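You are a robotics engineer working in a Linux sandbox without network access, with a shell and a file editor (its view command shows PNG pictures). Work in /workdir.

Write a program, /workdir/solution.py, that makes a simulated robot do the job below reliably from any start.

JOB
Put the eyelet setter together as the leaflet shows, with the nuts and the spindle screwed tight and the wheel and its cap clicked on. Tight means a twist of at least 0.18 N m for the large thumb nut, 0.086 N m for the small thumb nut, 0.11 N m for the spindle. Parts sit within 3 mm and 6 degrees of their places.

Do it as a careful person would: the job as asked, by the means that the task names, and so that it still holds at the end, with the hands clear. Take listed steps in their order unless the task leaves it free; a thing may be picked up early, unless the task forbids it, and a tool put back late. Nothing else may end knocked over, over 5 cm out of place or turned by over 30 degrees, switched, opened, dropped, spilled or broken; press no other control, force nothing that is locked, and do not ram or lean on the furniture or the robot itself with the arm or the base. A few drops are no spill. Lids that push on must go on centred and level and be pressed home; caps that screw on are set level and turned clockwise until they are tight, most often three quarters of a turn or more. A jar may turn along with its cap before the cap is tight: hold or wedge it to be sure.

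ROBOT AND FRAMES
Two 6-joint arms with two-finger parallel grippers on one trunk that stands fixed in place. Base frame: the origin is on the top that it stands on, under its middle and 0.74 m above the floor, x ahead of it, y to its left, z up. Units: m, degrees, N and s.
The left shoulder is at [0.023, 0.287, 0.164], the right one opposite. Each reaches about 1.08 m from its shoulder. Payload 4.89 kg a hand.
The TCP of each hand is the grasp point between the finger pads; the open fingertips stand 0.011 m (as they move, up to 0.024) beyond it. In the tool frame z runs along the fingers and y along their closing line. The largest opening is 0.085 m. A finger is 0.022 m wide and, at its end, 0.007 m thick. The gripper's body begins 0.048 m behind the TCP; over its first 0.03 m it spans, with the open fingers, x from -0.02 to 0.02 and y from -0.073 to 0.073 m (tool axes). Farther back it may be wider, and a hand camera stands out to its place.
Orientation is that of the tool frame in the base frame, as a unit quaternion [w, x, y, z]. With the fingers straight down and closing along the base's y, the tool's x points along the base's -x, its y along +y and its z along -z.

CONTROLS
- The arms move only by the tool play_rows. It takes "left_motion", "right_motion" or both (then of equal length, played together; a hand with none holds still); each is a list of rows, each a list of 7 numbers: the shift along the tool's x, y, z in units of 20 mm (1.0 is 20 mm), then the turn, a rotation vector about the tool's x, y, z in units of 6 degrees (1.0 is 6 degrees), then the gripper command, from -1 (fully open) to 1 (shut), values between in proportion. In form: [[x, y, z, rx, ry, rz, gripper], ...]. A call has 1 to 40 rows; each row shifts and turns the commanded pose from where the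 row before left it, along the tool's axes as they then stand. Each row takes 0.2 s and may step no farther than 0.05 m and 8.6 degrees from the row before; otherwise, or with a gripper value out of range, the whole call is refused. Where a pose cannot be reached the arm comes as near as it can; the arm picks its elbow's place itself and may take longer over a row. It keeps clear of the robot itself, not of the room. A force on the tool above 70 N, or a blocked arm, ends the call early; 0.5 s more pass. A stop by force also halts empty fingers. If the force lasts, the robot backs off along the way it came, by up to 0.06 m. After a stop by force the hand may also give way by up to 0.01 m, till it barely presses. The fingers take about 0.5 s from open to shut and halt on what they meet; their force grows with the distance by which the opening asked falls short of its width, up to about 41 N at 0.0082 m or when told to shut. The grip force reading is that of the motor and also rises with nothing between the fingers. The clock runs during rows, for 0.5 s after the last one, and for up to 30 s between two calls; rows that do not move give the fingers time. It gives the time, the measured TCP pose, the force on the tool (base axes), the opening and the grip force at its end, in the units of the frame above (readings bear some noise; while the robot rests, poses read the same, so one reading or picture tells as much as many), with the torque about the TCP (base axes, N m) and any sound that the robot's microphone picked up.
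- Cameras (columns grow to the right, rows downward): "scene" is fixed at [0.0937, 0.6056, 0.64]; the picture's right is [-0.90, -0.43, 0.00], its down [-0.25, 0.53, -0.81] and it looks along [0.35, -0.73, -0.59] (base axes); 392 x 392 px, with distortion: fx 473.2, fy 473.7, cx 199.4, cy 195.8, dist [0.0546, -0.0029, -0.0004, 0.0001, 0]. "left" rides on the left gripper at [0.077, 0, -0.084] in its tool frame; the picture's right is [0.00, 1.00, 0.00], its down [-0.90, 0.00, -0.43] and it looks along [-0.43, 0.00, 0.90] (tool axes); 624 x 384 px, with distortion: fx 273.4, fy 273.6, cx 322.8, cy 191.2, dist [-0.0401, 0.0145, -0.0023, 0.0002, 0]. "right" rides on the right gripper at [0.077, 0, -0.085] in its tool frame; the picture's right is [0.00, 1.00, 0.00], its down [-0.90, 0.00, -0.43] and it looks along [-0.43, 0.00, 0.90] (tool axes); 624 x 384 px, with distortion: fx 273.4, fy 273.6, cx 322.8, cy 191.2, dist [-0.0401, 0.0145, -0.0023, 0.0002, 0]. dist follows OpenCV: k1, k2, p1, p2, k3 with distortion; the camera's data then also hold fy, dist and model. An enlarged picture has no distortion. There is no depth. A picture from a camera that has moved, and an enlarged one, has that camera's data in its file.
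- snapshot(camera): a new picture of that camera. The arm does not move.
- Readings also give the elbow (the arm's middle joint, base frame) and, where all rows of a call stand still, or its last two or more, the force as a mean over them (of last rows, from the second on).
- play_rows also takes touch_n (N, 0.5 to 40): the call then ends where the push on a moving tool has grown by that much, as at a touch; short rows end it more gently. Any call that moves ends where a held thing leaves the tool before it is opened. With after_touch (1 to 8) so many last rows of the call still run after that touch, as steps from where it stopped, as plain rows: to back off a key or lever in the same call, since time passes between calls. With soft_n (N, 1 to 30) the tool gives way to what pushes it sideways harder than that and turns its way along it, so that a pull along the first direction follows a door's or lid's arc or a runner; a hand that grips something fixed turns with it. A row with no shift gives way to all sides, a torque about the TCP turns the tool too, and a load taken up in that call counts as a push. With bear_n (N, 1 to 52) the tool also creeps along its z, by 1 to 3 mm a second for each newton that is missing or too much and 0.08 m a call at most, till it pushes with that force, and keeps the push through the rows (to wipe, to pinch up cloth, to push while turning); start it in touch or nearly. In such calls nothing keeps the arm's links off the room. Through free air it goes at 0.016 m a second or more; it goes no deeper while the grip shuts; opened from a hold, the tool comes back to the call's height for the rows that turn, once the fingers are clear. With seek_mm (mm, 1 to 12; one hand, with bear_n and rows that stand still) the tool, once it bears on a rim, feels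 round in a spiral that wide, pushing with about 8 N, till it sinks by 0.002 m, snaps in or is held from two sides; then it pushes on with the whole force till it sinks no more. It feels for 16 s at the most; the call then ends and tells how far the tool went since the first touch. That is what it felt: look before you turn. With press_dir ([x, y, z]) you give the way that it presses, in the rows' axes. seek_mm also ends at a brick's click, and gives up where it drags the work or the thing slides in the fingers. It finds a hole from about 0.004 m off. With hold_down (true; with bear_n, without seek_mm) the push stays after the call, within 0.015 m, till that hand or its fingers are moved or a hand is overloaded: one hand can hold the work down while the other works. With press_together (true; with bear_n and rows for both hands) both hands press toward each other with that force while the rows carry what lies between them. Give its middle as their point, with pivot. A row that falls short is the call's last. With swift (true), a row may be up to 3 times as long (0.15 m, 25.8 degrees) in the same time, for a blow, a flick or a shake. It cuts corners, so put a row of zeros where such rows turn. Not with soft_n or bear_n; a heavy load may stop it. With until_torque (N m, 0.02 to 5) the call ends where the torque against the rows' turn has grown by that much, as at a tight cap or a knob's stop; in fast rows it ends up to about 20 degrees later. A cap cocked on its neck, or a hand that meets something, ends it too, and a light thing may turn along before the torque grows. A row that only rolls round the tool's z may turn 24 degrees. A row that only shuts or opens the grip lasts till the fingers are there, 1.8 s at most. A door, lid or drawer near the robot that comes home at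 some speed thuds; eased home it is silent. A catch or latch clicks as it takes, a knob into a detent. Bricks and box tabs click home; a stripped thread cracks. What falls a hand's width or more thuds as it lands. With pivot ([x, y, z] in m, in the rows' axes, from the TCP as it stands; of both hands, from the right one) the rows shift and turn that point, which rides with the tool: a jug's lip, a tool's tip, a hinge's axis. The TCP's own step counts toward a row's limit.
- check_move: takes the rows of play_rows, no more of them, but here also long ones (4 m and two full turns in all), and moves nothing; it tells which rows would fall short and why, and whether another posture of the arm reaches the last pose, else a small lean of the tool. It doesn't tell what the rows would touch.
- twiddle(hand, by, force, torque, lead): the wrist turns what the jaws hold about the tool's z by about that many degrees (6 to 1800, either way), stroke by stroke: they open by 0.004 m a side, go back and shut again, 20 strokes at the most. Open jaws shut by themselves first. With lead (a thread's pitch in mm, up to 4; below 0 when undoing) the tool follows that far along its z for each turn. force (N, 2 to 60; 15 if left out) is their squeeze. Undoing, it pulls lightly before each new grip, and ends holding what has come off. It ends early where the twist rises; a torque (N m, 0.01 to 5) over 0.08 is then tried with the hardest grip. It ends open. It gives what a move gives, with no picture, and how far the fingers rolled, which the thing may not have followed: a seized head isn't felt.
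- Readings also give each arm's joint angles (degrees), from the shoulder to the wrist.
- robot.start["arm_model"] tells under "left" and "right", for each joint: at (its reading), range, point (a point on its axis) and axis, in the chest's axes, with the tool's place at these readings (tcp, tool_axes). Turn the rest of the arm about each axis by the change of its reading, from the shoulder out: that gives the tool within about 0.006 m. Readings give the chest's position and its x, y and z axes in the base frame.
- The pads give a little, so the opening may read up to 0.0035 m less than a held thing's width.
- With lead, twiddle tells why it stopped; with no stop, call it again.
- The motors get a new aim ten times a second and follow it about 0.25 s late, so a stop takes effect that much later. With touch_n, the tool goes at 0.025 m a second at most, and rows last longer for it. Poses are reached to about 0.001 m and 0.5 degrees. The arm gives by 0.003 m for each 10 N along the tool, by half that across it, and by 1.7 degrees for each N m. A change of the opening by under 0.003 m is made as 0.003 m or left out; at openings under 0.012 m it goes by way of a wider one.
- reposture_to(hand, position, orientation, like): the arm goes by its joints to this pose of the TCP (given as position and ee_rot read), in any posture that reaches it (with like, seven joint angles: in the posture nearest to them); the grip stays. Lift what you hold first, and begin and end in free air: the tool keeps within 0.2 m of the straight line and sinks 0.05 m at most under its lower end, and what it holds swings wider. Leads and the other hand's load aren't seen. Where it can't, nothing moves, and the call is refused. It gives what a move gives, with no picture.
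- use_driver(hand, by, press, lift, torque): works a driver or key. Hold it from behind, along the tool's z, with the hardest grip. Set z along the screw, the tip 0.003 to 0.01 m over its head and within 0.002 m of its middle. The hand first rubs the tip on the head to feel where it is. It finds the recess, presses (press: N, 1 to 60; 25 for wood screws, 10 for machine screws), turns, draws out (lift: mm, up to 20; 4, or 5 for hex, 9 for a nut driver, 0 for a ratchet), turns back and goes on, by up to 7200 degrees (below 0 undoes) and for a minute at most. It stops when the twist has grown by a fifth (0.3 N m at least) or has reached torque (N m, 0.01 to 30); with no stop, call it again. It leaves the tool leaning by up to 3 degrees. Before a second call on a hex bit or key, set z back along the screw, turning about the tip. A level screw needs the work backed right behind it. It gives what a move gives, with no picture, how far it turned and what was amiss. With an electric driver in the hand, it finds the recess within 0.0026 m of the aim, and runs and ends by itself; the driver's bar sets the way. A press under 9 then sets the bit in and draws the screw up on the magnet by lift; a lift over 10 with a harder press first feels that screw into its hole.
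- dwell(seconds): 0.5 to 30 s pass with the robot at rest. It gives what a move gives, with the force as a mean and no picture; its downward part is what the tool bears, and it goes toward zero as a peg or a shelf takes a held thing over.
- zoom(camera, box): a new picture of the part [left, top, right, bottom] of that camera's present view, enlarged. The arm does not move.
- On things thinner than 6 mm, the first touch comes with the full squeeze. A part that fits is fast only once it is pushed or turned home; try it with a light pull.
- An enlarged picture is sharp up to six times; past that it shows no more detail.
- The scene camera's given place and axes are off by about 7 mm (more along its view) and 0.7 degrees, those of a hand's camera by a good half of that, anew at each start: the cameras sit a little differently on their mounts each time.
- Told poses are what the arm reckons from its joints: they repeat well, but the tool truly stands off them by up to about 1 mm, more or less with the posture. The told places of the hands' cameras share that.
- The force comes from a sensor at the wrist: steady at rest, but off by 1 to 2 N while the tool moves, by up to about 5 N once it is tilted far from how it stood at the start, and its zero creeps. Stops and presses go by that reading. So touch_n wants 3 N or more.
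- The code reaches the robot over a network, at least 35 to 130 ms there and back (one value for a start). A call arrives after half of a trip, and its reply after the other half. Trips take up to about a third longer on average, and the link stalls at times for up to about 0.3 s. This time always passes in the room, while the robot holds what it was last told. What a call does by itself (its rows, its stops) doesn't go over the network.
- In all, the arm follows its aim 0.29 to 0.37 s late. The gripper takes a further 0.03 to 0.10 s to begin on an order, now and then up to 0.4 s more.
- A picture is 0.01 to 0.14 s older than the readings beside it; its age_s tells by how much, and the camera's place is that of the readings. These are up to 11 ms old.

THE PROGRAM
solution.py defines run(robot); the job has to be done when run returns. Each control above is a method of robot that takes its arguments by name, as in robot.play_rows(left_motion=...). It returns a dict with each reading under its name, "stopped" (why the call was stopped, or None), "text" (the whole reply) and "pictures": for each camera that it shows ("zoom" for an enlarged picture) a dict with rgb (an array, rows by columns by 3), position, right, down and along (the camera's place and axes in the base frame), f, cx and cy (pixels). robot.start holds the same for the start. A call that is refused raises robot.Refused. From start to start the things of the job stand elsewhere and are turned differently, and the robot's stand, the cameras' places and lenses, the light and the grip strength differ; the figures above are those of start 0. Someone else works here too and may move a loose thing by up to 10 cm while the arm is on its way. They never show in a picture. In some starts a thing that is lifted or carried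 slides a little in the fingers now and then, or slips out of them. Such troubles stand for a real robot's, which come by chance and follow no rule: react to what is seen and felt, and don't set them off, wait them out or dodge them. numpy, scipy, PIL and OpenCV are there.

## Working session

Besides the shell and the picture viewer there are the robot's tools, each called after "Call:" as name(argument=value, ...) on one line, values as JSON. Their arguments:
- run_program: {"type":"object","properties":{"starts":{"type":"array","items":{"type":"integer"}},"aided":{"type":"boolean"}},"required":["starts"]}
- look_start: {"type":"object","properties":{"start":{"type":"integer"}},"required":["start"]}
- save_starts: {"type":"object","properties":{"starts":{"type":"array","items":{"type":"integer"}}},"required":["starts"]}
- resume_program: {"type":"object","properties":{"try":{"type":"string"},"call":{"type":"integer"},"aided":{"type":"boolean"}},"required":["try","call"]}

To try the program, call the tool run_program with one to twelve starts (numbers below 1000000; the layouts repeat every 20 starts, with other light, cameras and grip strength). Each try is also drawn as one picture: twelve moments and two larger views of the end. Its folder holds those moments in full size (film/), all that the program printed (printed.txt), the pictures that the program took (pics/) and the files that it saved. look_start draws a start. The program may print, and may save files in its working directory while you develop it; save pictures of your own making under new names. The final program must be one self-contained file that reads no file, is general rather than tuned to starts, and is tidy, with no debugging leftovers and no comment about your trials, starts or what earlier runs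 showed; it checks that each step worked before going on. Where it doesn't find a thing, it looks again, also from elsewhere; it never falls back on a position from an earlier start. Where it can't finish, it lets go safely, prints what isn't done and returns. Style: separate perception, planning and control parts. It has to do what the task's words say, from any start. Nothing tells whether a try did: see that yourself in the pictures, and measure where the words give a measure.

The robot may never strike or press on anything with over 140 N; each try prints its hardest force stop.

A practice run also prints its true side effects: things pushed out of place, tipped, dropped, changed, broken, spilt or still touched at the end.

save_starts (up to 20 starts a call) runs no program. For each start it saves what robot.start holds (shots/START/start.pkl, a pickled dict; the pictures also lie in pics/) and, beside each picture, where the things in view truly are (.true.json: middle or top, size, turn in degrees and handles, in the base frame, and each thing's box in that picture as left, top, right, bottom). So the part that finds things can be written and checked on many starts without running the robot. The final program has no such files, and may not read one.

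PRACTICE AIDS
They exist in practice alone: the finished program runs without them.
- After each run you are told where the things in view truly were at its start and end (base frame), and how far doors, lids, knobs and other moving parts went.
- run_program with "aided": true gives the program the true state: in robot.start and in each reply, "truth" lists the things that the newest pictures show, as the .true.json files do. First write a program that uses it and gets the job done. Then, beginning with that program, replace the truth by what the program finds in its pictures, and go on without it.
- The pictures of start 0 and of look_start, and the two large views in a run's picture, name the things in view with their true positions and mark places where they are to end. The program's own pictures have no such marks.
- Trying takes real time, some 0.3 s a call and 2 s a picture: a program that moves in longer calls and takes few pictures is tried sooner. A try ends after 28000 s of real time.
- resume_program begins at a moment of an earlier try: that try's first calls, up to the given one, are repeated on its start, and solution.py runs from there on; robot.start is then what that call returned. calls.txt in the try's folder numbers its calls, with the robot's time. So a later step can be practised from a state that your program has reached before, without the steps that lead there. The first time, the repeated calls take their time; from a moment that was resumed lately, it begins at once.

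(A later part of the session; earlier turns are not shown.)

```bash
cd /workdir && cat src/f_plan.py
```

```text
# ======================================================================================
# Planning
# ======================================================================================

DOWN = np.diag([-1.0, 1.0, -1.0])
MOST_ROLL = 170
UPRIGHT = 12                        # a thing that is tilted by less counts as upright
LEAST_REACH = 0.275                 # from the shoulder to the wrist
CALIBRATION_POSES = (-120, (0, 0, 0.27)), (0, (0.03, 0.04, 0.18)), (120, (-0.02, 0, 0.19)), (0, (0.02, -0.06, 0.29))


def pointing(yaw, pitch=0.0):
    """The tool pointing down, with its camera behind it as seen along the heading yaw, and pitched back."""
    return turn(Z, yaw) @ turn(Y, pitch) @ DOWN


class Arm:
    """The build of one arm, as far as the choice of poses and paths needs it."""

    def __init__(self, start, side):
        model = start["arm_model"][side]
        chest = Pose(start["chest position"], np.array(start["chest axes"]).T)
        axes = Rotation.from_matrix(chest.R @ np.array(model["tool_axes"]).T).as_matrix()
        self.tool_at_start = Pose(start[side + "_position"], axes)
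        self.foot = chest.at(model["point"][0])
        self.outward = float(np.sign(self.foot[1]))

    def facing(self, pose):
        """The heading of the plane in which the arm bends."""
        reach = (pose.p - pose.axis * 0.242 - self.foot)[:2]
        return heading(reach) + self.outward * np.degrees(np.arcsin(min(1.0, 0.134 / norm(reach))))

    def wrist(self, pose):
        """The middles of the three wrist housings."""
        sideways = turn(Z, self.facing(pose)) @ Y
        last = pose.p - pose.axis * 0.242
        middle = last - 0.1 * unit(np.cross(pose.axis, sideways))
        return np.array([last, middle, middle + 0.127 * self.outward * sideways])

    def angles(self, pose):
        """The tool's lean from straight down, and its yaw as the last joint counts it."""
        lean = turn_between(-Z, pose.axis)
        yaw, facing = heading(-(lean.T @ pose.R)[:, 0]), self.facing(pose)
        return Rotation.from_matrix(lean).as_rotvec(), facing + wrap(yaw - facing)

    def roll(self, pose):
        """How far the last joint is from the middle of its range."""
        return self.angles(pose)[1] - self.facing(pose)

    def path(self, start, goals, step, spin=7.8):
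        """Poses, a row apart, along straight lines; the last joint never passes the end of its range."""
        poses = []
        for goal in goals:
            (lean0, yaw0), (lean1, yaw1) = self.angles(start), self.angles(goal)
            leaning = np.degrees(norm(lean1 - lean0))
            count = int(np.ceil(max(norm(goal.p - start.p) / step, leaning / (0.8 * spin), 1e-9)))
            room = count * np.sqrt(max(spin ** 2 - (leaning / count) ** 2, 0)) / (1.0 if leaning < 2 else 1.25)
            swept = np.clip(yaw1 - yaw0, -room, room)
            for t in np.arange(1, count + 1) / count:
                lean = Rotation.from_rotvec(lean0 + t * (lean1 - lean0)).as_matrix()
                poses.append(Pose(start.p + t * (goal.p - start.p), lean @ pointing(yaw0 + t * swept)))
            rest, last = yaw1 - yaw0 - swept, poses[-1]
            rolls = int(np.ceil(abs(rest) / (2.8 * spin) - 1e-9))
            poses += [last.turned(turn(-last.axis, rest * (i + 1) / rolls)) for i in range(rolls)]
            start = goal
        return poses


def eye_pose(mount, eye, target):
    """The tool pose at which its camera, at eye, has the things that lie as far ahead as target in clear view."""
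    slope = np.degrees(np.arctan2(target[0] - eye[0], eye[2] - target[2]))
    axes = pointing(0, angle_between(turn(Y, 11) @ mount.axis, Z) - slope)
    return Pose(np.asarray(eye) - axes @ mount.p, axes)


class Room:
    """What a hand has to keep clear of."""

    def __init__(self, bench, arm, but=()):
        self.bench, self.arm, self.but = bench, arm, but
        self.points = np.vstack([thing.skin for thing in bench.things if thing not in but])
        if any(bench.floor(thing.middle) > MAT_TOP for thing in but):
            self.points = self.points[self.points[:, 2] > bench.floor(self.points, MM) + MM]
        other_arm = Thing(WAITING_ARM, Pose(arm.foot * [1, -0.85, 0]))
        self.tall = np.vstack([thing.skin for thing in (*bench.setter, bench.leaflet, bench.mast, other_arm)])

    def headroom(self, points):
        """How far points are above the ground. Beside and behind the mat, unknown things may stand."""
        beyond = np.abs(self.bench.mat.pose.local(points)[:, :2]) - MAT.shape.high[:2]
        ground = self.bench.floor(points, 2 * MM)
        strange = np.all([beyond[:, 1] > 0.055, *(np.linalg.norm(points - thing.middle, axis=1) > 0.08 for thing in self.but)], axis=0)
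        ground[strange] = 0.08
        ground[(beyond[:, 0] > 0) & (points[:, 0] > self.bench.mat.pose.p[0])] = 1.0
        return points[:, 2] - ground

    def clearance(self, tool, gap, load=None):
        """The least distance from the hand, and from what it holds, to anything else; below 0 if it can't be there."""
        shape = gripper_shape(round(gap, 3))
        heights = self.headroom(tool.at(shape.vertices)) - np.where(shape.vertices[:, 2] > -0.03, 0.5 * MM, 0.012)
        wrist = self.arm.wrist(tool)
        cramped = abs(self.arm.roll(tool)) > MOST_ROLL or norm(wrist[0] - self.arm.foot) < LEAST_REACH
        if cramped or heights.min() < 0 or self.headroom(wrist).min() < 0.07:
            return -1.0
        near = self.points[np.linalg.norm(self.points - tool.at([0.01, 0, -0.06]), axis=1) < 0.17]
        distances = [0.04, np.linalg.norm(self.tall[:, None] - wrist, axis=2).min() - 0.06]
        if len(near):
            distances.append(shape.distance(tool.local(near)).min())
            if load:
                distances.append(load.kind.shape.distance((tool @ load.pose).local(near)).min())
        return float(min(distances))

    def routes(self, start, goal, gap, load=None):
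        """The corners of clear ways, the lowest first: straight up, across, straight down. Else the least tight one."""
        def at(pose, height, axes=None):
            return Pose([*pose.p[:2], height], pose.R if axes is None else axes)

        lowest = max(start.p[2], goal.p[2]) if norm((goal.p - start.p)[:2]) > 0.005 else min(start.p[2], goal.p[2])
        ways = []
        for height in [lowest, *np.arange(lowest + 0.03, 0.33, 0.03)]:
            up, over = at(start, height), at(goal, height)
            for turning in ([], [at(goal, height, start.R)], [at(start, height, goal.R)]):
                poses = self.arm.path(up, [*turning, over], 0.025)
                least = min(self.clearance(self.within_roll(pose), gap, load) for pose in poses)
                ways.append((least, [up, *turning, over, goal]))
                if least > 0.018:
                    yield ways[-1][1]
        least, way = max(ways, key=lambda way: way[0])
        if least <= 0.018:
            yield way

    def within_roll(self, tool):
        roll = self.arm.roll(tool)
        return tool.turned(turn(-tool.axis, np.clip(roll, 1 - MOST_ROLL, MOST_ROLL - 1) - roll))

    def ranked(self, options, enough=0.012, least=2.0 * MM):
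        """Of (choice, tool pose, gap, cost) the choices that are clear, the roomiest and cheapest first."""
        scored = []
        for choice, tool, gap, cost in options:
            clearance = self.clearance(tool, gap)
            if clearance > least:
                scored.append((min(clearance, enough) / MM - cost - abs(self.arm.roll(tool)) / 120, choice))
        return [choice for _, choice in sorted(scored, key=lambda pair: -pair[0])]


@dataclass
class Grasp:
    """Where the tool is in the frame of a thing."""
    tool: Pose
    width: float

    def opening(self, play=0.009):
        return min(self.width + play, WIDEST_GAP)


def straight_grasp(kind, spin=0.0, along=0.0):
    return Grasp(Pose([along, 0, kind.tips + tip_reach(kind.width)], pointing(spin)), kind.width)


def straight_grasps(room, thing):
    """The clear grasps along the axis of an upright thing, the best first."""
    kind = thing.kind
    if thing.pose.tilt > UPRIGHT:
        return []
    if kind.round:
        grasps = [straight_grasp(kind, spin) for spin in range(0, 360, 15)]
    else:
        grasps = [straight_grasp(kind, spin, along * MM) for spin in (0, 180) for along in (0, 8, -8, 15, -15)]
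    return room.ranked((grasp, thing.pose @ grasp.tool, grasp.opening(), abs(grasp.tool.p[0]) / (4 * MM)) for grasp in grasps)


def approaches(room, thing):
    """Poses of the tool at a thing from which the hand could go on to take it, the best first."""
    tools = [thing.pose @ grasp.tool for grasp in straight_grasps(room, thing)[:4]]
    for leans in ((0,), (28, -28)):
        above = [Pose(thing.middle + 0.03 * Z, pointing(yaw, lean)) for yaw in range(0, 360, 45) for lean in leans]
        tools += room.ranked((tool, tool.shifted(0.02 * Z), thing.kind.width, 0) for tool in above)[:2]
    return tools


def viewpoints(room, point, yaw, lowest, gap):
    """Clear poses from which the hand's camera sees a point from about this heading, the lowest first."""
    for height, aside, lean in product(lowest + np.arange(4) * 0.04, (0, 25, -25), (0, 25, -25)):
        axes = pointing(yaw + aside, lean)
        tool = Pose(point - axes[:, 2] * height, axes)
        if room.clearance(tool, gap) > 0.015:
            yield tool


def lean_headings(thing):
    """The headings toward which the tool can lean and still close level on a thing's flanks."""
    if UPRIGHT < thing.pose.tilt < 180 - UPRIGHT:
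        return [heading(thing.pose.axis)]
    return thing.pose.yaw + np.arange(0, 360, 45 if thing.kind.round else 90)


def slanted_grasp(thing, goal, goal_floor, floor, axes, hold, along=0.0):
    """A grasp with the tool's axes so, and with the pads clear of the floor there and at the goal.

    The pads meet the hold so far along the thing from its middle. None if they would miss it.
    """
    kind, pose = thing.kind, thing.pose
    axes = pose.R.T @ axes
    width = hold.width if kind.round or abs(axes[1, 1]) > 0.7 else 2 * kind.shape.high[0]
    tip = Z * (hold.low + hold.high) / 2 + (Z if kind.round else X) * along + axes[:, 2] * min(9 * MM, 0.45 * width)
    for frame, level in ((pose, floor), (goal, goal_floor)):
        lack = level + 1.5 * MM - frame.at(tip + np.outer([1, -1], axes[:, 0]) * 11 * MM)[:, 2].min()
        tip = tip + max(lack, 0) * frame.R[2]
    flank = Pose(tip, axes).local(np.outer(np.arange(hold.low, hold.high, 0.5 * MM), Z) + X * along * (not kind.round))
    covered = ((np.abs(flank[:, 0]) < 11 * MM) & (flank[:, 2] < 0)).sum() * 0.5 * MM
    grasp = Grasp(Pose(tip - axes[:, 2] * tip_reach(width), axes), width)
    snug = gripper_shape(round(width + 2 * MM, 3)).distance(grasp.tool.local(kind.shape.skin)).min() > 0
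    return grasp if snug and width < WIDEST_GAP - 0.008 and covered >= 4 * MM else None


def leaning(toward, lean, flipped):
    """The axes of the tool as it leans toward a heading, with its camera on the one or the other side."""
    return pointing(toward + 180, -lean) if flipped else pointing(toward, lean)


def squared(thing):
    """The nearest attitude in which a thing stands, or lies on its side."""
    pose = thing.pose
    return turn(turn(Z, heading(pose.axis)) @ Y, -wrap(pose.tilt, 90)) @ pose.R


def resting(kind, rotation, spot, floor):
    """The pose of a thing that is turned so and rests on the floor with its middle over the spot."""
    shape = kind.shape
    middle = np.r_[spot[:2], floor - ((shape.vertices - shape.middle) @ rotation[2]).min()]
    return Pose(middle - rotation @ shape.middle, rotation)


def free_spots(room, thing):
    """Roomy places on the mat, the nearest to the thing first."""
    spots = [room.bench.mat.pose.at([x, y, MAT_TOP]) for x in np.arange(-0.21, 0.02, 0.03) for y in np.arange(-0.28, 0.29, 0.04)]
    spots = [spot for spot in spots if 0.3 < norm((spot - room.arm.foot)[:2]) < 0.7]
    roominess = [min(np.linalg.norm((room.points - spot)[:, :2], axis=1).min() - thing.kind.shape.radius, 0.07) for spot in spots]
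    order = np.argsort([norm(spot - thing.middle) - 8 * space for spot, space in zip(spots, roominess)])
    return [spots[i] for i in order[:4] if roominess[i] > 0.015]


def places_for(room, thing, rotation):
    """Where a thing that is turned so can be put: (pose, the level around it, holder or None)."""
    bench, kind = room.bench, thing.kind
    if kind.shank and Pose(R=rotation).tilt < UPRIGHT:
        holders = sorted(bench.empty_holders(thing), key=lambda holder: norm(holder.middle - thing.middle))
        return [(Pose(bench.in_holder(kind, holder).p, rotation), holder.top, holder) for holder in holders]
    return [(resting(kind, rotation, spot, MAT_TOP), MAT_TOP, None) for spot in free_spots(room, thing)]


def rightings(room, thing):
    """Ways to set a thing upright, or on its side if it is upside down: (grasp, goal poses, holder or None)."""
    pose, floor = thing.pose, room.bench.floor(thing.middle)
    swing = pose.tilt if pose.tilt < 110 else pose.tilt - 90
    for toward in lean_headings(thing) if swing > UPRIGHT else ():
        places = places_for(room, thing, turn(turn(Z, toward) @ Y, -swing) @ pose.R)
        for flipped, share, (goal, level, holder) in product((False, True), (0.35, 0.45, 0.25), places):
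            grasp = slanted_grasp(thing, goal, level, floor, leaning(toward, share * swing, flipped), thing.kind.holds[0])
            if grasp and room.clearance(pose @ grasp.tool, grasp.opening()) > 3 * MM:
                yield grasp, spun(room, goal, grasp, holder), holder


def spun(room, goal, grasp, holder=None):
    """The goal, turned about the vertical in the ways that leave the hand room, the best first."""
    room = Room(room.bench, room.arm, [holder, *room.but]) if holder else room
    goals = [goal.turned(turn(Z, yaw)) for yaw in range(0, 360, 20)]
    return room.ranked(((goal, goal @ grasp.tool, grasp.opening(), 0) for goal in goals), enough=0.02, least=5 * MM)


def any_grasps(thing, goal, goal_floor, floor):
    """The grasps with which a thing can be moved as it lies, the surest first."""
    kind = thing.kind
    offsets = (0, 6 * MM, -6 * MM) if kind.round else (0, 0.015, -0.015, 0.03, -0.03)
    for hold, along, lean, toward, flipped in product(kind.holds, offsets, (0, 15, -15, 28, -28),
                                                      lean_headings(thing), (False, True)):
        yield slanted_grasp(thing, goal, goal_floor, floor, leaning(toward, lean, flipped), hold, along)
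    if kind is SPINDLE and abs(thing.pose.tilt - 90) < UPRIGHT:
        yield from (endwise_grasp(thing, side) for side in (90, -90))


def endwise_grasp(thing, side):
    """A grasp on the end faces of the thickest part of a lying thing, above its thin ends."""
    thick, thin = thing.kind.holds[:2]
    length = thick.high - thick.low
    place = thing.pose.at(Z * (thick.low + length / 2)) + Z * (thin.width / 2 + MM + tip_reach(length))
    return Grasp(thing.pose.inverse() @ Pose(place, pointing(heading(thing.pose.axis) + side)), length)


def is_handy(room, thing):
    """Whether a thing can be taken straight, or be set upright, where it lies."""
    return bool(straight_grasps(room, thing)) or any(goals for _, goals, _ in rightings(room, thing))


def shiftings(room, thing):
    """Ways to move a thing, as it lies, to where it can be grasped better: (grasp, goal poses, holder or None)."""
    for goal, level, holder in places_for(room, thing, thing.pose.R):
        for grasp in filter(None, any_grasps(thing, goal, level, room.bench.floor(thing.middle))):
            if room.clearance(thing.pose @ grasp.tool, grasp.opening()) > 1.5 * MM:
                moved = (Thing(thing.kind, pose) for pose in spun(room, goal, grasp, holder))
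                better = (there.pose for there in moved if is_handy(room, there))
                yield grasp, list(islice(better, 3)), holder


def fitting_spin(room, step, grasp):
    """By how much the step's part should be turned about its axis for the hand to have room; None if it has none."""
    seat = room.bench.seat(step).shifted(Z * (step.last_stretch + 2 * MM))
    if step.pitch and angle_between(grasp.tool.axis, -Z) < 2:
        tool = room.bench.seat(step) @ grasp.tool
        return stroke_range(room, tool, grasp.opening(0.007))[0].yaw - tool.yaw
    spins = range(0, 360, 15) if step.kind.round else (0,) if step.kind is FENCE else (0, 180)
    options = ((spin, seat.turned(turn(Z, spin)) @ grasp.tool, grasp.opening(0.008), 0) for spin in spins)
    return next(iter(room.ranked(options, least=0.0)), None)


def stroke_range(room, tool, gap):
    """The widest clear sweep of the tool about its own axis: the pose at its start, and how far it goes clockwise."""
    middle = tool.turned(turn(Z, -room.arm.roll(tool)))
    rolls = np.arange(-MOST_ROLL + 4, MOST_ROLL - 3, 6)
    clear = [room.clearance(middle.turned(turn(Z, roll)), gap) > 1.5 * MM for roll in rolls]
    runs = [rolls[run] for run, in ndimage.find_objects(ndimage.label(clear)[0])]
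    widest = max(runs, key=len, default=[0])
    return middle.turned(turn(Z, widest[-1])), float(widest[-1] - widest[0])
```

```bash
cd /workdir && sed -n 1,260p src/h_job.py
```

```text
# ======================================================================================
# The job
# ======================================================================================

SEARCH_RADII = np.array([1.0, 1.7, 2.5]) * MM


class Setback(Exception):
    """Something went wrong that another attempt may mend."""


def descent(height, free, enough, stride):
    """The heights of the rows of a descent from this one: close together where a touch is to be expected."""
    heights = []
    while height > -1.5 * MM or not heights:
        height -= min(stride, MM) if height > free - 4 * MM or height < enough + 4 * MM else stride
        heights.append(height)
    return heights


class Worker:
    """Works with one hand at a time while the other waits at the side."""

    def __init__(self, robot):
        self.troubles = Setback, robot.Refused
        self.hands = [Hand(robot, side) for side in ("left", "right")]
        self.hand = None
        self.bench = None
        self.load = None
        self.left_at = None         # where the present step's part last left the fingers
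        self.fast = False           # whether that part has been screwed tight or clicked on
        self.asides = cycle((0, 35, -35))           # so that each look is from other places than the last
        self.sideways = cycle((0.05, 0.22, 0.15))

    def persist(self, action, *arguments, attempts=8):
        """Does something, and begins it anew after each setback."""
        for attempt in range(1, attempts + 1):
            try:
                return action(*arguments)
            except self.troubles as trouble:
                if attempt == attempts:
                    raise
                print(f"Another attempt, since {trouble}.")
                with suppress(*self.troubles):
                    self.back_off(keep_load=attempt % 2)

    def back_off(self, keep_load):
        hand = self.hand
        hand.lose_aim()
        if not self.load:
            hand.jaws(min(max(hand.gap + 0.008, hand.opening, 0.03), WIDEST_GAP))
        self.move(Pose([*hand.aim.p[:2], min(hand.aim.p[2] + 0.05, 0.36)], hand.aim.R), step=0.015)
        if self.load and not keep_load:
            self.put_aside()

    # ---- getting about

    def room(self, *but):
        return Room(self.bench, self.hand.arm, but)

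    def go(self, goal):
        hand = self.hand
        ways = self.room().routes(hand.aim, goal, hand.gap, self.load) if self.bench else [[goal]]
        way = next((way for way in ways if hand.can_reach(*way)), None)
        if not way:
            raise Setback("the arm has no way to where it should go")
        self.move(*way)

    def move(self, *goals, step=0.04):
        arrived = self.hand.travel(*goals, step=step)
        self.check_load()
        if not arrived:
            if self.load:
                self.look_at_load()
            raise Setback("the hand didn't get where it should")

    def check_load(self, seen=True):
        if self.load and (self.hand.gap < self.load.width - 6 * MM or not seen):
            name, self.left_at, self.load = self.load.kind.name, self.hand.pose.at(self.load.middle), None
            raise Setback(f"the {name} slipped from the fingers")

    def use(self, hand):
        """Makes this the working hand, and takes the other out of its way."""
        if hand is not self.hand:
            self.hand = next(other for other in self.hands if other is not hand)
            self.park()
            self.hand = hand

    def park(self):
        self.go(Pose([0.45, 0.5 * self.hand.arm.outward, 0.34], DOWN))

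    # ---- looking

    def set_up(self):
        """Finds the base, learns on it how the cameras sit, and looks for the parts."""
        self.use(self.hands[0])
        self.bench = Bench(self.find_base(), [hand.arm.foot for hand in self.hands])
        views = []
        for hand in self.hands:
            self.use(hand)
            self.calibrate()
            views += self.survey()
        self.bench.fit_furniture(views)
        self.bench.search(views)

    def find_base(self):
        hand = self.hand
        for y in (0.0, 0.2, -0.2):
            self.go(eye_pose(hand.told_mount, [0.28, y, 0.46], [0.36, y, 0]))
            for place in find_base(hand.photo(hand.camera.at(Z * 0.4), 2.0))[:3]:
                view = hand.photo(place.p, 0.35)
                fits = [Thing(BASE, place.turned(turn(Z, yaw))) for yaw in (0, 180)]
                for found in fits:
                    found.pose = fit([view], [found], leeway(30, 8, 0.3, 10), 12 * MM)[0]
                    found.score = match(view, found) or 0.0
                best = max(fits, key=lambda found: found.score)
                if best.score > 0.3:
                    return Pose([*best.pose.p[:2], MAT_TOP], turn(Z, best.pose.yaw))
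        raise Setback("the base isn't to be seen")

    def calibrate(self):
        hand, base = self.hand, self.bench.base
        facing = hand.arm.facing(Pose(base.pose.p + 0.2 * Z, DOWN))
        views, hand.fix.pose = [], Pose()
        for yaw, place in CALIBRATION_POSES:
            self.go(Pose(base.pose.p + turn(Z, facing + yaw) @ place, pointing(facing + yaw)))
            views.append(hand.photo(base.pose.p + 0.04 * Z, 0.3))
        for reach in (24 * MM, 12 * MM, 6 * MM, 2 * MM):
            base.pose = fit(views, [base], leeway(50, 0.01, 0.01, 5), reach, fix=hand.fix)[0]
        base.score = min(edge_match(view, base) or 0.0 for view in views)
        if base.score < 0.35:
            raise Setback("the pictures of the base don't agree")

    def survey(self, sideways=0.15):
        """Pictures of the whole bench from the working hand's side."""
        hand, middle = self.hand, self.bench.mat.pose.at([-0.09, 0, MAT_TOP])
        views = []
        for x in (0.14, -0.04, -0.22):
            eye = np.r_[middle[:2] + [0.4 * x - 0.09, hand.arm.outward * sideways], 0.46]
            poses = [eye_pose(hand.told_mount, eye + ahead * X, middle + x * X) for ahead in (0, 0.06, 0.12)]
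            pose = next(filter(hand.can_reach, poses), None)
            if pose:
                self.go(pose)
                views += [hand.photo(middle + [x, y, 0], 0.42) for y in (0.19, -0.19)]
        return views

    def look_everywhere(self):
        views, sideways = [], next(self.sideways)
        for hand in sorted(self.hands, key=lambda hand: hand is not self.hand):
            self.use(hand)
            views += self.survey(sideways)
        self.bench.loose = []
        self.bench.search(views)

    def views_around(self, point, lowest):
        """Takes the hand to three sides of a point in turn, and gives its height above the point at each."""
        hand, start, aside = self.hand, self.hand.arm.angles(self.hand.aim)[1], next(self.asides)
        for yaw, higher in ((0, 0), (120 + aside, 0.03), (-120 + aside, 0.1)):
            poses = viewpoints(self.room(), point, start + yaw, lowest + higher, hand.gap)
            pose = next(filter(hand.can_reach, islice(poses, 5)), None)
            if pose:
                self.go(pose)
                yield pose.p[2] - point[2]

    def look_around(self, point, kind):
        """Searches the surroundings of a point; gives the part of that kind that turns up there, or None."""
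        bench, before = self.bench, list(self.bench.loose)
        views = [self.hand.photo(point, 0.11 + height) for height in self.views_around(point, 0.09)]
        bench.search(views, (0.5, 0.48, 0.48))
        for found in bench.loose:
            if found.kind is kind and found not in before:
                found.pose = fit(views, [found], leeway(5, 3, 10, 10), 2 * MM, bench.things)[0]
                return found
        return None

    def locate(self, kind):
        """A loose part of that kind."""
        for again in (False, True, True):
            if again:
                self.look_everywhere()
            things = [thing for thing in self.bench.loose if thing.kind is kind]
            if things:
                return min(things, key=lambda thing: norm(thing.middle - self.hand.aim.p))
        raise Setback(f"no {kind.name} is to be seen")

    def inspect(self, thing, axes):
        """Looks at a loose part from close above; gives it as it really lies, or None if it isn't there."""
        bench = self.bench
        self.go(Pose(thing.middle - axes[:, 2] * (0.085 + thing.kind.shape.middle[2]), axes))
        bench.loose.remove(thing)
        found = look_closely(self.hand.photo(thing.middle, 0.2), thing, bench.things)
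        if found.score < 0.52 or abs(wrap(found.pose.tilt, 90)) > 3:
            return self.look_around(thing.middle, thing.kind)
        bench.loose.append(found)
        return found

    def photo_of(self, load):
        return self.hand.photo(self.hand.pose.at(load.middle), max(0.07, 2.6 * load.kind.shape.radius))

    def look_at_load(self):
        """Measures the load anew; True if it has slid in the fingers."""
        load, before = self.load, Thing(self.load.kind, self.load.pose)
        load.follow(self.photo_of(load), [*self.bench.setter, *self.bench.holders])
        self.check_load(load.score > 0.3)
        ends = load.kind.shape.vertices
        return np.linalg.norm(load.pose.at(ends) - before.pose.at(ends), axis=1).max() > 1.2 * MM

    def look_at_setter(self, point, others):
        """Measures the setter anew, most exactly around a point, with these other things before it."""
        view = self.hand.photo((point + self.bench.base.middle) / 2, 0.26)
        if not self.bench.locate_setter(view, point, others):
            raise Setback("the setter isn't where it was")
        return view

    def examine(self, step):
        """The step's part, if it is at or straight above its place; else None."""
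        bench, views, found = self.bench, [], None
        seated = Thing(step.kind, bench.seat(step))
        for _ in self.views_around(seated.middle, max(bench.top, seated.top) + 0.055 - seated.middle[2]):
            views.append(self.look_at_setter(seated.middle, [seated]))
            found = bench.look_above_seat(views, step, [0.0])
            if found.score > 0.5:
                return found
        if views:
            found = bench.look_above_seat(views, step, [0.0, *np.arange(3 * MM, step.way + 2 * MM, 2 * MM)])
        return found if found and found.score > 0.33 else None

    def track_down(self, step):
        """Looks where the step's part has got to since it left the fingers; gives it if that is at or above its place."""
        below = np.r_[self.left_at[:2], self.bench.floor(self.left_at)]
        found = self.examine(step) if norm((below - self.bench.seat(step).p)[:2]) < 0.03 else None
        if found and found.score > 0.45:
            return found
        return None if self.look_around(below, step.kind) else found

    # ---- picking up

    def fetch(self, kind):
        """Ends with a part of that kind upright in the working hand."""
        for attempt in range(8):
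            thing = self.locate(kind)
            seen = self.inspect(thing, self.choose_hand(thing, attempt))
            if not seen or norm(seen.middle - thing.middle) > 0.012:
                continue
            room, ahead = self.room(seen), self.hand.aim.R[:, 0]
            grasps = straight_grasps(room, seen)[:6]
            for grasp in sorted(grasps, key=lambda grasp: angle_between(seen.pose.R @ grasp.tool.R[:, 0], ahead) > 10):
                if self.reaches(seen.pose @ grasp.tool):
                    return self.pick(seen, grasp)
            self.rearrange(seen, room)
        raise Setback(f"the {kind.name} can't be taken")

    def reaches(self, *tools):
        """Whether the hand can get to these poses in turn, each from above."""
        corners = [pose for tool in tools for pose in (Pose([*tool.p[:2], 0.2], tool.R), tool, Pose([*tool.p[:2], 0.2], tool.R))]
        return self.hand.can_reach(*corners[:-1])

    def choose_hand(self, thing, attempt):
```

```bash
cd /workdir && sed -n 260,500p src/h_job.py; cat dev/mk.sh dev/res.sh dev/none.py; ls dev
```

```text
    def choose_hand(self, thing, attempt):
        """Goes on with a hand that can get at the thing; gives the axes with which it should look at it."""
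        hands = sorted(self.hands, key=lambda hand: -hand.arm.outward * thing.middle[1] - 0.04 * (hand is self.hand))
        for hand in hands[::-1] if attempt % 4 == 3 else hands:
            self.use(hand)
            for tool in approaches(self.room(thing), thing):
                if self.reaches(tool):
                    return tool.R
        self.bench.loose.remove(thing)
        raise Setback(f"the {thing.kind.name} lies out of reach")

    def take_hold(self, thing, grasp):
        hand, kind = self.hand, thing.kind
        tool, room = thing.pose @ grasp.tool, self.room(thing)
        roomy = (grasp.opening(play) for play in (0.02, 0.014) if room.clearance(tool, grasp.opening(play)) > 5 * MM)
        hand.jaws(next(roomy, grasp.opening()))
        self.go(tool.shifted(Z * 0.03))
        if hand.feel_down(tool, np.arange(27, -1, -3) * MM, 6.0) and hand.pose.p[2] > tool.p[2] + 2 * MM:
            raise Setback(f"something is in the way at the {kind.name}")
        hand.jaws(grasp.width - 2.5 * MM if kind.soft else 0.0)
        held = grasp.tool.inverse()
        held.p[[0, 2]] = hand.pose.local(thing.pose.p)[[0, 2]]
        load = Load(kind, held, width=grasp.width)
        if -4.5 * MM < hand.gap - grasp.width < 2 * MM:
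            load.view = self.photo_of(load)
            load.seen = look_in_jaws(load.view, kind, held)
        if not load.seen or load.seen.score < 0.3 or norm(load.seen.middle - load.middle) > 2 * MM:
            raise Setback(f"the {kind.name} wasn't where the jaws closed")
        self.load = load

    def pick(self, thing, grasp):
        self.take_hold(thing, grasp)
        self.bench.loose.remove(thing)
        self.move(self.hand.aim.shifted(Z * (0.02 + thing.kind.shank)), step=0.015)

    def rearrange(self, thing, room):
        """Sets a part upright, or else moves it to where it can be taken better."""
        for grasp, goals, holder in chain(rightings(room, thing), shiftings(room, thing)):
            if goals and self.reaches(thing.pose @ grasp.tool):
                goal = next((goal for goal in goals[:6] if self.reaches(thing.pose @ grasp.tool, goal @ grasp.tool)), None)
                if goal:
                    self.pick(thing, grasp)
                    return self.set_down(goal, holder)

    # ---- putting down

    def tool_for(self, pose):
        """Where the tool has to be for its load to be at this pose."""
        return pose @ self.load.pose.inverse()

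    def put_aside(self):
        room, held = self.room(), Thing(self.load.kind, self.hand.pose @ self.load.pose)
        for place, _, holder in places_for(room, held, squared(held)):
            goals = spun(room, place, Grasp(self.load.pose.inverse(), self.load.width), holder)
            goal = next((goal for goal in goals[:6] if self.reaches(self.tool_for(goal))), None)
            if goal:
                return self.set_down(goal, holder)

    def set_down(self, goal, holder):
        """Puts the load into a holder or on the mat."""
        hand, kind = self.hand, self.load.kind
        free = kind.shank if holder else 2 * MM
        self.go(self.tool_for(goal).shifted(Z * (free + 0.025)))
        self.look_at_load()
        if holder:
            view = hand.photo(holder.middle, 0.14)
            held = Thing(kind, view.tool @ self.load.pose)
            holder.pose = fit([view], [holder], leeway(5, 0.05, 0.05, 0.1), 4 * MM, [held])[0]
            goal = Pose(self.bench.in_holder(kind, holder).p, goal.R)
        self.lower(goal, free, free / 2 if holder else 4 * MM)
        self.load = None
        self.bench.loose.append(Thing(kind, goal))
        self.let_go()

    def height_above(self, seat):
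        self.check_load()
        return self.hand.pose.at(self.load.pose.p)[2] - seat.p[2]

    def lower(self, seat, free, enough):
        """Lowers the load by feel toward a seat, to within enough; it can first touch when it is free above it.

        A bar goes slowly and lightly, since it turns in the fingers and jams if one of its ends is held up.
        """
        hand, load = self.hand, self.load
        touch, stride = (6.0, 3 * MM) if load.kind.round else (3.5, 0.8 * MM)
        bearing = 4.0
        if self.height_above(seat) > free + 3 * MM:
            self.move(self.tool_for(seat).shifted(Z * (free + 3 * MM)), step=0.015)
        for _ in range(12):
            tool = self.tool_for(seat)
            hand.feel_down(tool, descent(hand.aim.p[2] - tool.p[2], free, enough, stride), max(touch, bearing))
            if self.height_above(seat) < enough:
                return
            at_entry = self.height_above(seat) > free - 4 * MM
            if self.look_at_load():
                lift = 0.5 * MM + load.kind.shape.radius * np.sin(np.radians((hand.pose @ load.pose).tilt))
                level = self.tool_for(seat).shifted(Z * (self.height_above(seat) + lift))
                hand.play(hand.arm.path(hand.aim, [level], MM, spin=1.5))
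            elif hand.feel_round(bearing, SEARCH_RADII if at_entry else SEARCH_RADII[:2]):
                seat = seat.shifted((hand.pose.p - tool.p) * [1, 1, 0])
            elif at_entry or bearing > 12:
                break
            else:
                bearing += 5.0
        raise Setback(f"the {load.kind.name} doesn't go into its place")

    def let_go(self):
        hand = self.hand
        hand.jaws(min(hand.gap + 0.009, WIDEST_GAP))
        self.move(hand.aim.shifted(Z * 0.04), step=0.015)

    # ---- fitting

    def do(self, step):
        self.left_at, self.fast = None, not step.catch
        self.bench.fitted.append(self.persist(self.fit_part, step))

    def fit_part(self, step):
        """Goes on from wherever the step's part is until it is seen in its place and is fast; gives it."""
        bench = self.bench
        for _ in range(3):
            let_go = self.left_at is not None and not self.load and step.kind in bench.missing()
            found = self.track_down(step) if let_go else None
            if found and self.fast and found.pose.p[2] - bench.seat(step).p[2] < 2 * MM:
                return found
            self.bring_home(step, self.take_up_again(step, found) if found else self.line_up(step))
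        raise Setback(f"the {step.kind.name} doesn't stay in its place")

    def take_up_again(self, step, thing):
        """Takes hold of a part that is on its way into its place; gives the pose that it has to get to."""
        grasps = straight_grasps(self.room(), thing)
        if not grasps:
            raise Setback(f"the hand has no room at the {step.kind.name}")
        self.take_hold(thing, grasps[0])
        return self.bench.seat(step)

    def line_up(self, step):
        """Brings the step's part over its place and measures both; gives the pose that the part has to get to."""
        if not self.load:
            self.fetch(step.kind)
        bench, load = self.bench, self.load
        while True:
            spin = fitting_spin(self.room(), step, Grasp(load.pose.inverse(), load.width))
            if spin is None:
                self.put_aside()
                raise Setback(f"the hand has no room to fit the {step.kind.name} as it holds it")
            seat = bench.seat(step).turned(turn(Z, spin))
            hover = Z * (bench.top + 0.022 - seat.p[2])
            tool = self.tool_for(seat).shifted(hover)
            self.go(tool.shifted(tool.R @ [-0.045, 0.06 * (step.kind.shape.radius > 0.05), 0]))
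            self.look_at_setter(seat.p + Z * step.way, [Thing(step.kind, self.hand.pose @ load.pose)])
            seat = bench.seat(step).turned(turn(Z, spin))
            self.move(self.tool_for(seat).shifted(hover))
            if not self.look_at_load():
                return seat

    def bring_home(self, step, seat):
        snaps = self.hand.snaps
        if step.catch:
            self.lower(seat, step.way, (step.way + step.last_stretch) / 2)
        else:
            self.lower(seat.shifted(Z * step.last_stretch), step.way - step.last_stretch, 1.5 * MM)
        height = self.height_above(seat)
        self.load, self.left_at = None, seat.p
        if step.pitch:
            self.screw(step, seat, height)
        elif step.catch:
            self.click(step, seat, snaps)
        self.fast = True
        self.let_go()

    def screw(self, step, seat, height):
        """Runs the part in the jaws down its thread from this height, stroke by stroke, and tightens it."""
        hand, kind = self.hand, step.kind
        opening, firm = kind.width + 0.007, kind.width - 4 * MM
        start, sweep = stroke_range(self.room(), seat @ straight_grasp(kind).tool, opening)
        if angle_between(hand.aim.axis, -Z) < 2 and abs(wrap(hand.aim.yaw - start.yaw)) < 4:
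            hand.jaws(firm)
        else:
            hand.regrip(start.shifted(Z * height), opening, firm)
        for _ in range(int(16 * 360 / max(sweep, 60))):
            before = hand.arm.roll(hand.aim)
            stalled = hand.twist(sweep, 0.1)
            height = max(height - step.pitch * MM * (before - hand.arm.roll(hand.aim)) / 360, 0.0)
            if stalled:
                hand.regrip(start.shifted(Z * height), opening, 0.0)
                if hand.wind_up(min(sweep, 50), step.twist + 0.15) > 1.2 * step.twist + 0.04:
                    return
            hand.regrip(start.shifted(Z * height), opening, firm)
            if hand.gap < kind.width - 3 * MM:
                break
        raise Setback(f"the {kind.name} doesn't get tight")

    def click(self, step, seat, snaps):
        """Presses the part in the jaws home, if need be with the fingertips on its top, till a new snap is heard."""
        hand = self.hand
        if hand.snaps == snaps:
            hand.press(24)
        if hand.snaps > snaps:
            return
        self.let_go()
        hand.jaws(0.0)
        top = Pose(seat.p + Z * (step.kind.shape.high[2] + tip_reach(0)), pointing(hand.arm.angles(hand.aim)[1]))
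        self.move(top.shifted(Z * 8 * MM), step=0.015)
        hand.feel_down(top, np.arange(7, -3, -1) * MM, 4.0)
        hand.press(52)
        if hand.snaps == snaps and hand.pose.p[2] > top.p[2] + 0.6 * MM:
            raise Setback(f"the {step.kind.name} doesn't click on")

    def withdraw(self):
        """Puts down what is still held, and takes the hand clear."""
        if self.load:
            self.put_aside()
        self.park()


def run(robot):
    worker, to_do = Worker(robot), list(STEPS)
    try:
        worker.persist(worker.set_up, attempts=3)
        while to_do:
            worker.do(to_do[0])
            to_do.pop(0)
        print("The eyelet setter is put together.")
    except worker.troubles as trouble:
        print(f"Stopped, since {trouble}. Not fitted: {', '.join(step.kind.name for step in to_do)}.")
        with suppress(*worker.troubles):
            worker.back_off(keep_load=False)
    with suppress(*worker.troubles):
        worker.persist(worker.withdraw, attempts=3)
cd /workdir; cat src/a_head.py src/b_shapes.py src/c_things.py src/d_see.py src/e_find.py src/e_know.py src/f_plan.py src/g_control.py src/h_job.py > /tmp/clean.py
if [ -n "$1" ]; then cat /tmp/clean.py dev/tail.py $1 > solution.py; else cp /tmp/clean.py solution.py; fi; python3 -m py_compile solution.py
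# res.sh RUN CALL FIRST [LAST]: builds a program that resumes at a checkpoint
cat > /tmp/r.py <<EE
def run(robot):
    w=restore(robot,'/workdir/runs/$1/ck$2.pkl')
    try:
        for step in STEPS[$3:$4]: w.do(step)
        checkpoint('end')
    except Exception: log(traceback.format_exc()[-600:]); print('failed')
EE
sh /workdir/dev/mk.sh /tmp/r.py

base0.py
bench0.pkl
bench1.pkl
bench10.pkl
bench11.pkl
bench12.pkl
bench13.pkl
bench14.pkl
bench15.pkl
bench16.pkl
bench17.pkl
bench18.pkl
bench19.pkl
bench2.pkl
bench3.pkl
bench4.pkl
bench5.pkl
bench6.pkl
bench7.pkl
bench8.pkl
bench9.pkl
c1.py
cal.pkl
cal.py
cal2.py
cal3.py
calib0.py
col.py
corr0.pkl
det.py
det2.py
det2.sh
detsum.py
e1.py
e10.py
e11.py
e2.py
e3.py
e4.py
e5.py
e6.py
e7.py
e8.py
e9.py
ed.py
gridov.py
h.py
mk.sh
mont.py
none.py
plan.py
prof.py
r1.py
r2.py
res.sh
show.py
src_033
stitch.py
stub1.py
sum.sh
tail.py
util.py
```

```bash
cd /workdir && cat dev/tail.py dev/show.py dev/sum.sh dev/det2.sh dev/plan.py; ls runs | tail -20
```

```text
# ---------------------------------------------------------------- development only
import pickle, time, traceback, copy
np.set_printoptions(suppress=True)
LOG=open('log.txt','w')
_print=print
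def print(*a):
    log('PRINT',*a)
    if not str(a[0]).startswith('Another'): _print(*a)
class Proxy:
    def __init__(s,robot,n=0): s.r=robot; s.n=n; s.last=robot.start; s.start=robot.start; s.Refused=robot.Refused
    def __getattr__(s,k):
        f=getattr(s.r,k)
        def g(**a):
            s.n+=1; r=f(**a)
            if k!='check_move':
                if r.get('truth'): s.truth=r['truth']
                s.last={**s.last,**r}
            ex={k2:v for k2,v in r.items() if not k2.startswith(('left_','right_','chest','text','time','stopped','pictures','truth')) and 'times' not in k2 and 'joints allow' not in k2}
            if k not in('check_move','zoom') and (ex or r['stopped'] and 'changed by as much' not in r['stopped'] and 'torque grew' not in r['stopped']): log('   !',k,r['stopped'],ex)
            if k=='check_move' and 'fall short' in r['text']: log('   cannot reach')
            return r
        return g
def log(*a): _print(f"[{P.n} {P.last['time_s']:.0f}]",*[np.round(x,2) if isinstance(x,(np.ndarray,float)) else x for x in a],file=LOG,flush=True)
def ps(p,ref=None):
    p=p if ref is None else ref.inverse()@p
    return f"{np.round(p.p/MM,1)} t{p.tilt:.1f} y{p.yaw:.0f}"
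def spy(cls,name,after=None,before=None):
    f=getattr(cls,name) if cls else globals()[name]
    def g(*a,**k):
        b=before(*a,**k) if before else None
        r=f(*a,**k)
        if after: after(r,b,*a,**k)
        return r
    setattr(cls,name,g) if cls else globals().__setitem__(name,g)
def hs(h): return f"{h.side[0]} {np.round(W.bench.base.pose.local(h.pose.p)/MM,1)} aim{np.round((h.aim.p-h.pose.p)/MM,1)} roll{h.arm.roll(h.pose):.0f} F{h.force} T{h.torque} gap{h.gap/MM:.1f}/{P.last[h.side+'_grip_force']}"
def savev(v,b,h,*a):
    name=f'v{P.n:04d}'; pickle.dump(dict(v.picture,rgb=cv2.imencode('.png',v.rgb)[1],tool=(v.tool.p,v.tool.R),gap=v.gap,fix=(v.fix.pose.p,v.fix.pose.R),state=state(W)),open(name+'.pkl','wb'))
KINDS={k.name:k for k in [s.kind for s in STEPS]+[BASE,HOLDER,MAT,LEAFLET]}
def pk(t): return t and (t.kind.name,t.pose.p,t.pose.R,t.score)
def upk(t): return t and Thing(KINDS[t[0]],Pose(t[1],t[2]),t[3])
def state(w):
    b=w.bench
    return dict(n=P.n,step=len(b.fitted) if b else 0,hand=w.hand and w.hand.side,load=pk(w.load),lw=w.load and w.load.width,
        bench=b and {k:([pk(t) for t in v] if isinstance(v,list) else pk(v)) for k,v in vars(b).items() if k not in('robot','mast')},
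        hands=[dict(aim=(h.aim.p,h.aim.R),opening=h.opening,doubt=h.doubt,fix=(h.fix.pose.p,h.fix.pose.R)) for h in w.hands])
def checkpoint(tag):
    pickle.dump(dict(state(W),start=P.start),open(f'ck{P.n}.pkl','wb')); log('CHECKPOINT',tag)
def restore(robot,f):
    global P,W
    d=pickle.load(open(f,'rb')); P=Proxy(robot,d['n']); P.start=d['start']; w=W=Worker(P)
    for h,x in zip(w.hands,d['hands']):
        h.read(robot.start); h.aim=Pose(*x['aim']); h.opening=x.get('opening',.085*(1-x.get('grip',-1))/2); h.doubt=x['doubt'] if np.ndim(x['doubt']) else READING_NOISE*4; h.fix.pose=Pose(*x['fix'])
        if h.side==d['hand']: w.hand=h
    w.bench=Bench(upk(d['bench']['base']).pose,[h.arm.foot for h in w.hands])
    for k,v in d['bench'].items(): setattr(w.bench,k,[upk(t) for t in v] if isinstance(v,list) else upk(v))
    t=upk(d['load']); w.load=t and Load(t.kind,t.pose,width=d['lw'])
    return w
spy(Hand,'photo',savev)
spy(Hand,'feel_down',lambda r,b,h,*a:log('  feel',r,hs(h)))
spy(Hand,'feel_round',lambda r,b,h,*a:log('  round',r,'calls',P.n-b,hs(h)),lambda *a:P.n)
spy(Hand,'nudge',lambda r,b,h,*a:log('  nudge',hs(h)))
spy(Hand,'play',lambda r,b,h,*a,**k:'until_torque' in k and log('  stroke',r,hs(h)))
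spy(Hand,'wind_up',lambda r,b,h,*a:log('  wound',r,'by',wrap(b-h.aim.yaw),hs(h)),lambda h,*a:h.aim.yaw)
spy(Worker,'calibrate',lambda r,b,w:log('calib',ps(w.bench.base.pose),w.bench.base.score,ps(w.hand.fix.pose)))
spy(Bench,'search',lambda r,b,s,*a,**k:log('search: missing',[k.name for k in s.missing()],'holders',len(s.holders),'new',[(t.kind.name.split()[-1],round(t.score,2),round(t.pose.tilt)) for t in s.loose if t not in b]),lambda s,*a,**k:list(s.loose))
spy(None,'look_closely',lambda r,b,v,t,o:log(' close',t.kind.name,r.score,ps(r.pose),'moved',(r.middle-t.middle)/MM))
spy(Worker,'look_around',lambda r,b,w,*a:log(' around',r and (ps(r.pose),round(r.score,2))))
spy(Worker,'pick',lambda r,b,w,t,g:log(' picked',hs(w.hand),'lean',angle_between(w.hand.pose.axis,-Z)))
spy(Load,'follow',lambda r,b,l,v,o:log(' inhand',l.score,'was',b[1],'prior off',b[2]/MM,*(['SLID',(l.middle-b[0].at(l.kind.shape.middle))/MM,np.degrees(twist_between(b[0],l.pose)[4])] if l.pose is not b[0] else [])),lambda l,v,o:(l.pose,l.seen.score,l.seen.middle-l.middle))
spy(Bench,'locate_setter',lambda r,b,s,*a:log(' setter',s.base.score,'moved',(s.base.pose.p-b.p)[:2]/MM,s.base.pose.yaw-b.yaw),lambda s,*a:s.base.pose)
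spy(Worker,'examine',lambda r,b,w,s:log(' examine',r and (np.round((r.pose.p-w.bench.seat(s).p)/MM,1),round(r.score,2))))
spy(Worker,'do',None,lambda w,s:checkpoint(f'{STEPS.index(s)} {s.kind.name}'))
spy(Worker,'set_down',None,lambda w,g,h:log(' set_down',ps(g),'holder' if h else 'mat'))
_si=Setback.__init__
def _init(s,m): _si(s,m); log('SETBACK',m)
Setback.__init__=_init
_Worker_init=Worker.__init__
def _winit(s,robot):
    global P,W
    if not isinstance(robot,Proxy): robot=P=Proxy(robot)
    W=s; _Worker_init(s,robot)
Worker.__init__=_winit
_run=run
def run(robot):
    try: _run(robot)
    except Exception: log(traceback.format_exc()[-900:]); print('CRASH')
    log('END')
def begin(robot):
    global P,W
    P=Proxy(robot); W=Worker(P); return W
exec(open('/workdir/dev/h.py').read())
KINDS={k.name:k for k in [s.kind for s in STEPS]+[BASE,HOLDER,MAT,LEAFLET]}
def upk(t): return t and Thing(KINDS[t[0]],Pose(t[1],t[2]),t[3])
def loadv(f):
    p=pickle.load(open(f,'rb')); p['rgb']=cv2.imdecode(p['rgb'],1)
    v=View(p,CameraFix(Pose(*p['fix'])),Pose(*p['tool']),p['gap']); st=p['state']; b=None
    if st['bench']:
        b=Bench(upk(st['bench']['base']).pose,[[.06,.42],[.06,-.42]])
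        for k,x in st['bench'].items(): setattr(b,k,[upk(t) for t in x] if isinstance(x,list) else upk(x))
    return v,b,upk(st['load'])
if __name__=='__main__' and len(sys.argv)>2 and sys.argv[0].endswith('show.py'):
    ims=[]
    for n in sys.argv[2:]:
        raw=n.endswith('r'); v,b,l=loadv(glob.glob(f'runs/{sys.argv[1]}*/v{int(n.rstrip("r")):04d}.pkl')[0])
        T=[] if raw or not b else b.setter+b.loose+b.holders+([Thing(l.kind,v.tool@l.pose)] if l else [])
        ims.append(overlay(v,[t for t in T if v.shows(v.project(t.middle),-200)],label=False))
    mont(ims,2)
# sum.sh RUNPREFIX: the unusual lines of each log
for d in /workdir/runs/$1*; do echo "== $(basename $d)"; python3 - $d/log.txt <<'PY'
import sys,re
step='';seen=0
for l in open(sys.argv[1]):
    l=l.rstrip()
    if 'CHECKPOINT' in l: step=l; continue
    m=re.search(r'(close|inhand|examine|setter)\D*?(-?[\d.]+)',l)
    odd=any(k in l for k in('SETBACK','SLID','around','Traceback','Error','PRINT Stopped','END','examine None')) or ' ! ' in l and 'snap' not in l
    if ' close ' in l and float(re.search(r' (\d\.\d+) \[',l)[1])<.55: odd=True
    if ' inhand ' in l and float(l.split()[3])<.5: odd=True
    if ' setter ' in l and 'moved' in l and float(l.split()[3])<.45: odd=True
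    if ' examine (' in l and float(l.rsplit(',',1)[1].strip(' )'))<.52: odd=True
    if odd:
        seen+=1
        if seen>int(__import__('os').environ.get('N',14)) and 'END' not in l and 'Stopped' not in l: continue
        if step: print(step.replace('CHECKPOINT','#')); step=''
        print('  ',l[:150])
PY
done
export OMP_NUM_THREADS=1; (python3 dev/det2.py $(seq 20 29) > /tmp/a.txt 2>&1 & python3 dev/det2.py $(seq 30 39) > /tmp/b.txt 2>&1; wait); cat /tmp/a.txt /tmp/b.txt
exec(open('/workdir/dev/h.py').read())
start=pickle.load(open('shots/0/start.pkl','rb'))
arms=[Arm(start,s) for s in('left','right')]
def bench_of(n):
    f=f'dev/bench{n}.pkl'
    d=pickle.load(open(f,'rb')); K=dict(NAMES,holder=HOLDER)
    b=Bench(Pose(*d['base']),[a.foot for a in arms])
    T=[Thing(K[k],Pose(p,R)) for k,p,R in d['things']]
    b.holders=[t for t in T if t.kind is HOLDER]; b.loose=[right_way_up(t) for t in T if t.kind is not HOLDER]
    return b
def solve(b,t,depth=0):
    """list of operations that get t into the hand"""
    for arm in sorted(arms,key=lambda a:-a.outward*t.middle[1]):
        if norm((t.middle-arm.foot)[:2])>.72: continue
        room=Room(b,arm,[t])
        if not approaches(room,t): continue
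        if straight_grasps(room,t): return ['pick']
        if depth<3:
            for name,ways in(('right',rightings),('shift',shiftings)):
                for g,goals,h in ways(room,t):
                    if goals:
                        t.pose=goals[0]; r=solve(b,t,depth+1); return [f'{name}{g.width/MM:.0f}']+r
    return ['FAIL']
if __name__=='__main__':
  rng=np.random.default_rng(int(sys.argv[1])); moved=int(sys.argv[1])>0
  for n in map(int,sys.argv[2:]):
    b=bench_of(n); out=[]; t0=time.time()
    for st in STEPS:
        t=next(t for t in b.loose if t.kind is st.kind)
        if moved and st.kind is not DIE:
            for _ in range(50):
                d=turn(Z,rng.uniform(0,360))@X*rng.uniform(.03,.1); m=t.middle+d
                c=Thing(t.kind,resting(t.kind,turn(Z,rng.uniform(-30,30))@t.pose.R,m,b.floor(m)))
                P=np.vstack([o.skin for o in b.things if o is not t])
                if t.kind.shape.distance(c.pose.local(P)).min()>.012 and len({b.floor(p) for p in c.skin[::7]})==1: t.pose=c.pose; break
        where=np.round(t.middle[:2],3); r=solve(b,t)
        if 'FAIL' in r or len(r)>3 or not moved and r[0] in('shift20','shift10'): out.append((st.kind.name,where.tolist(),r))
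        b.loose.remove(t); b.fitted.append(Thing(st.kind,b.seat(st)))
    print(n,f'{time.time()-t0:.0f}s',out,flush=True)
027_start0
028_start0
029_start0
030_start0
031_start41
031_start42
031_start43
031_start44
031_start45
031_start46
032_start42
033_start50
033_start52
033_start55
033_start57
033_start62
033_start63
034_start55
035_start55
036_start50
```

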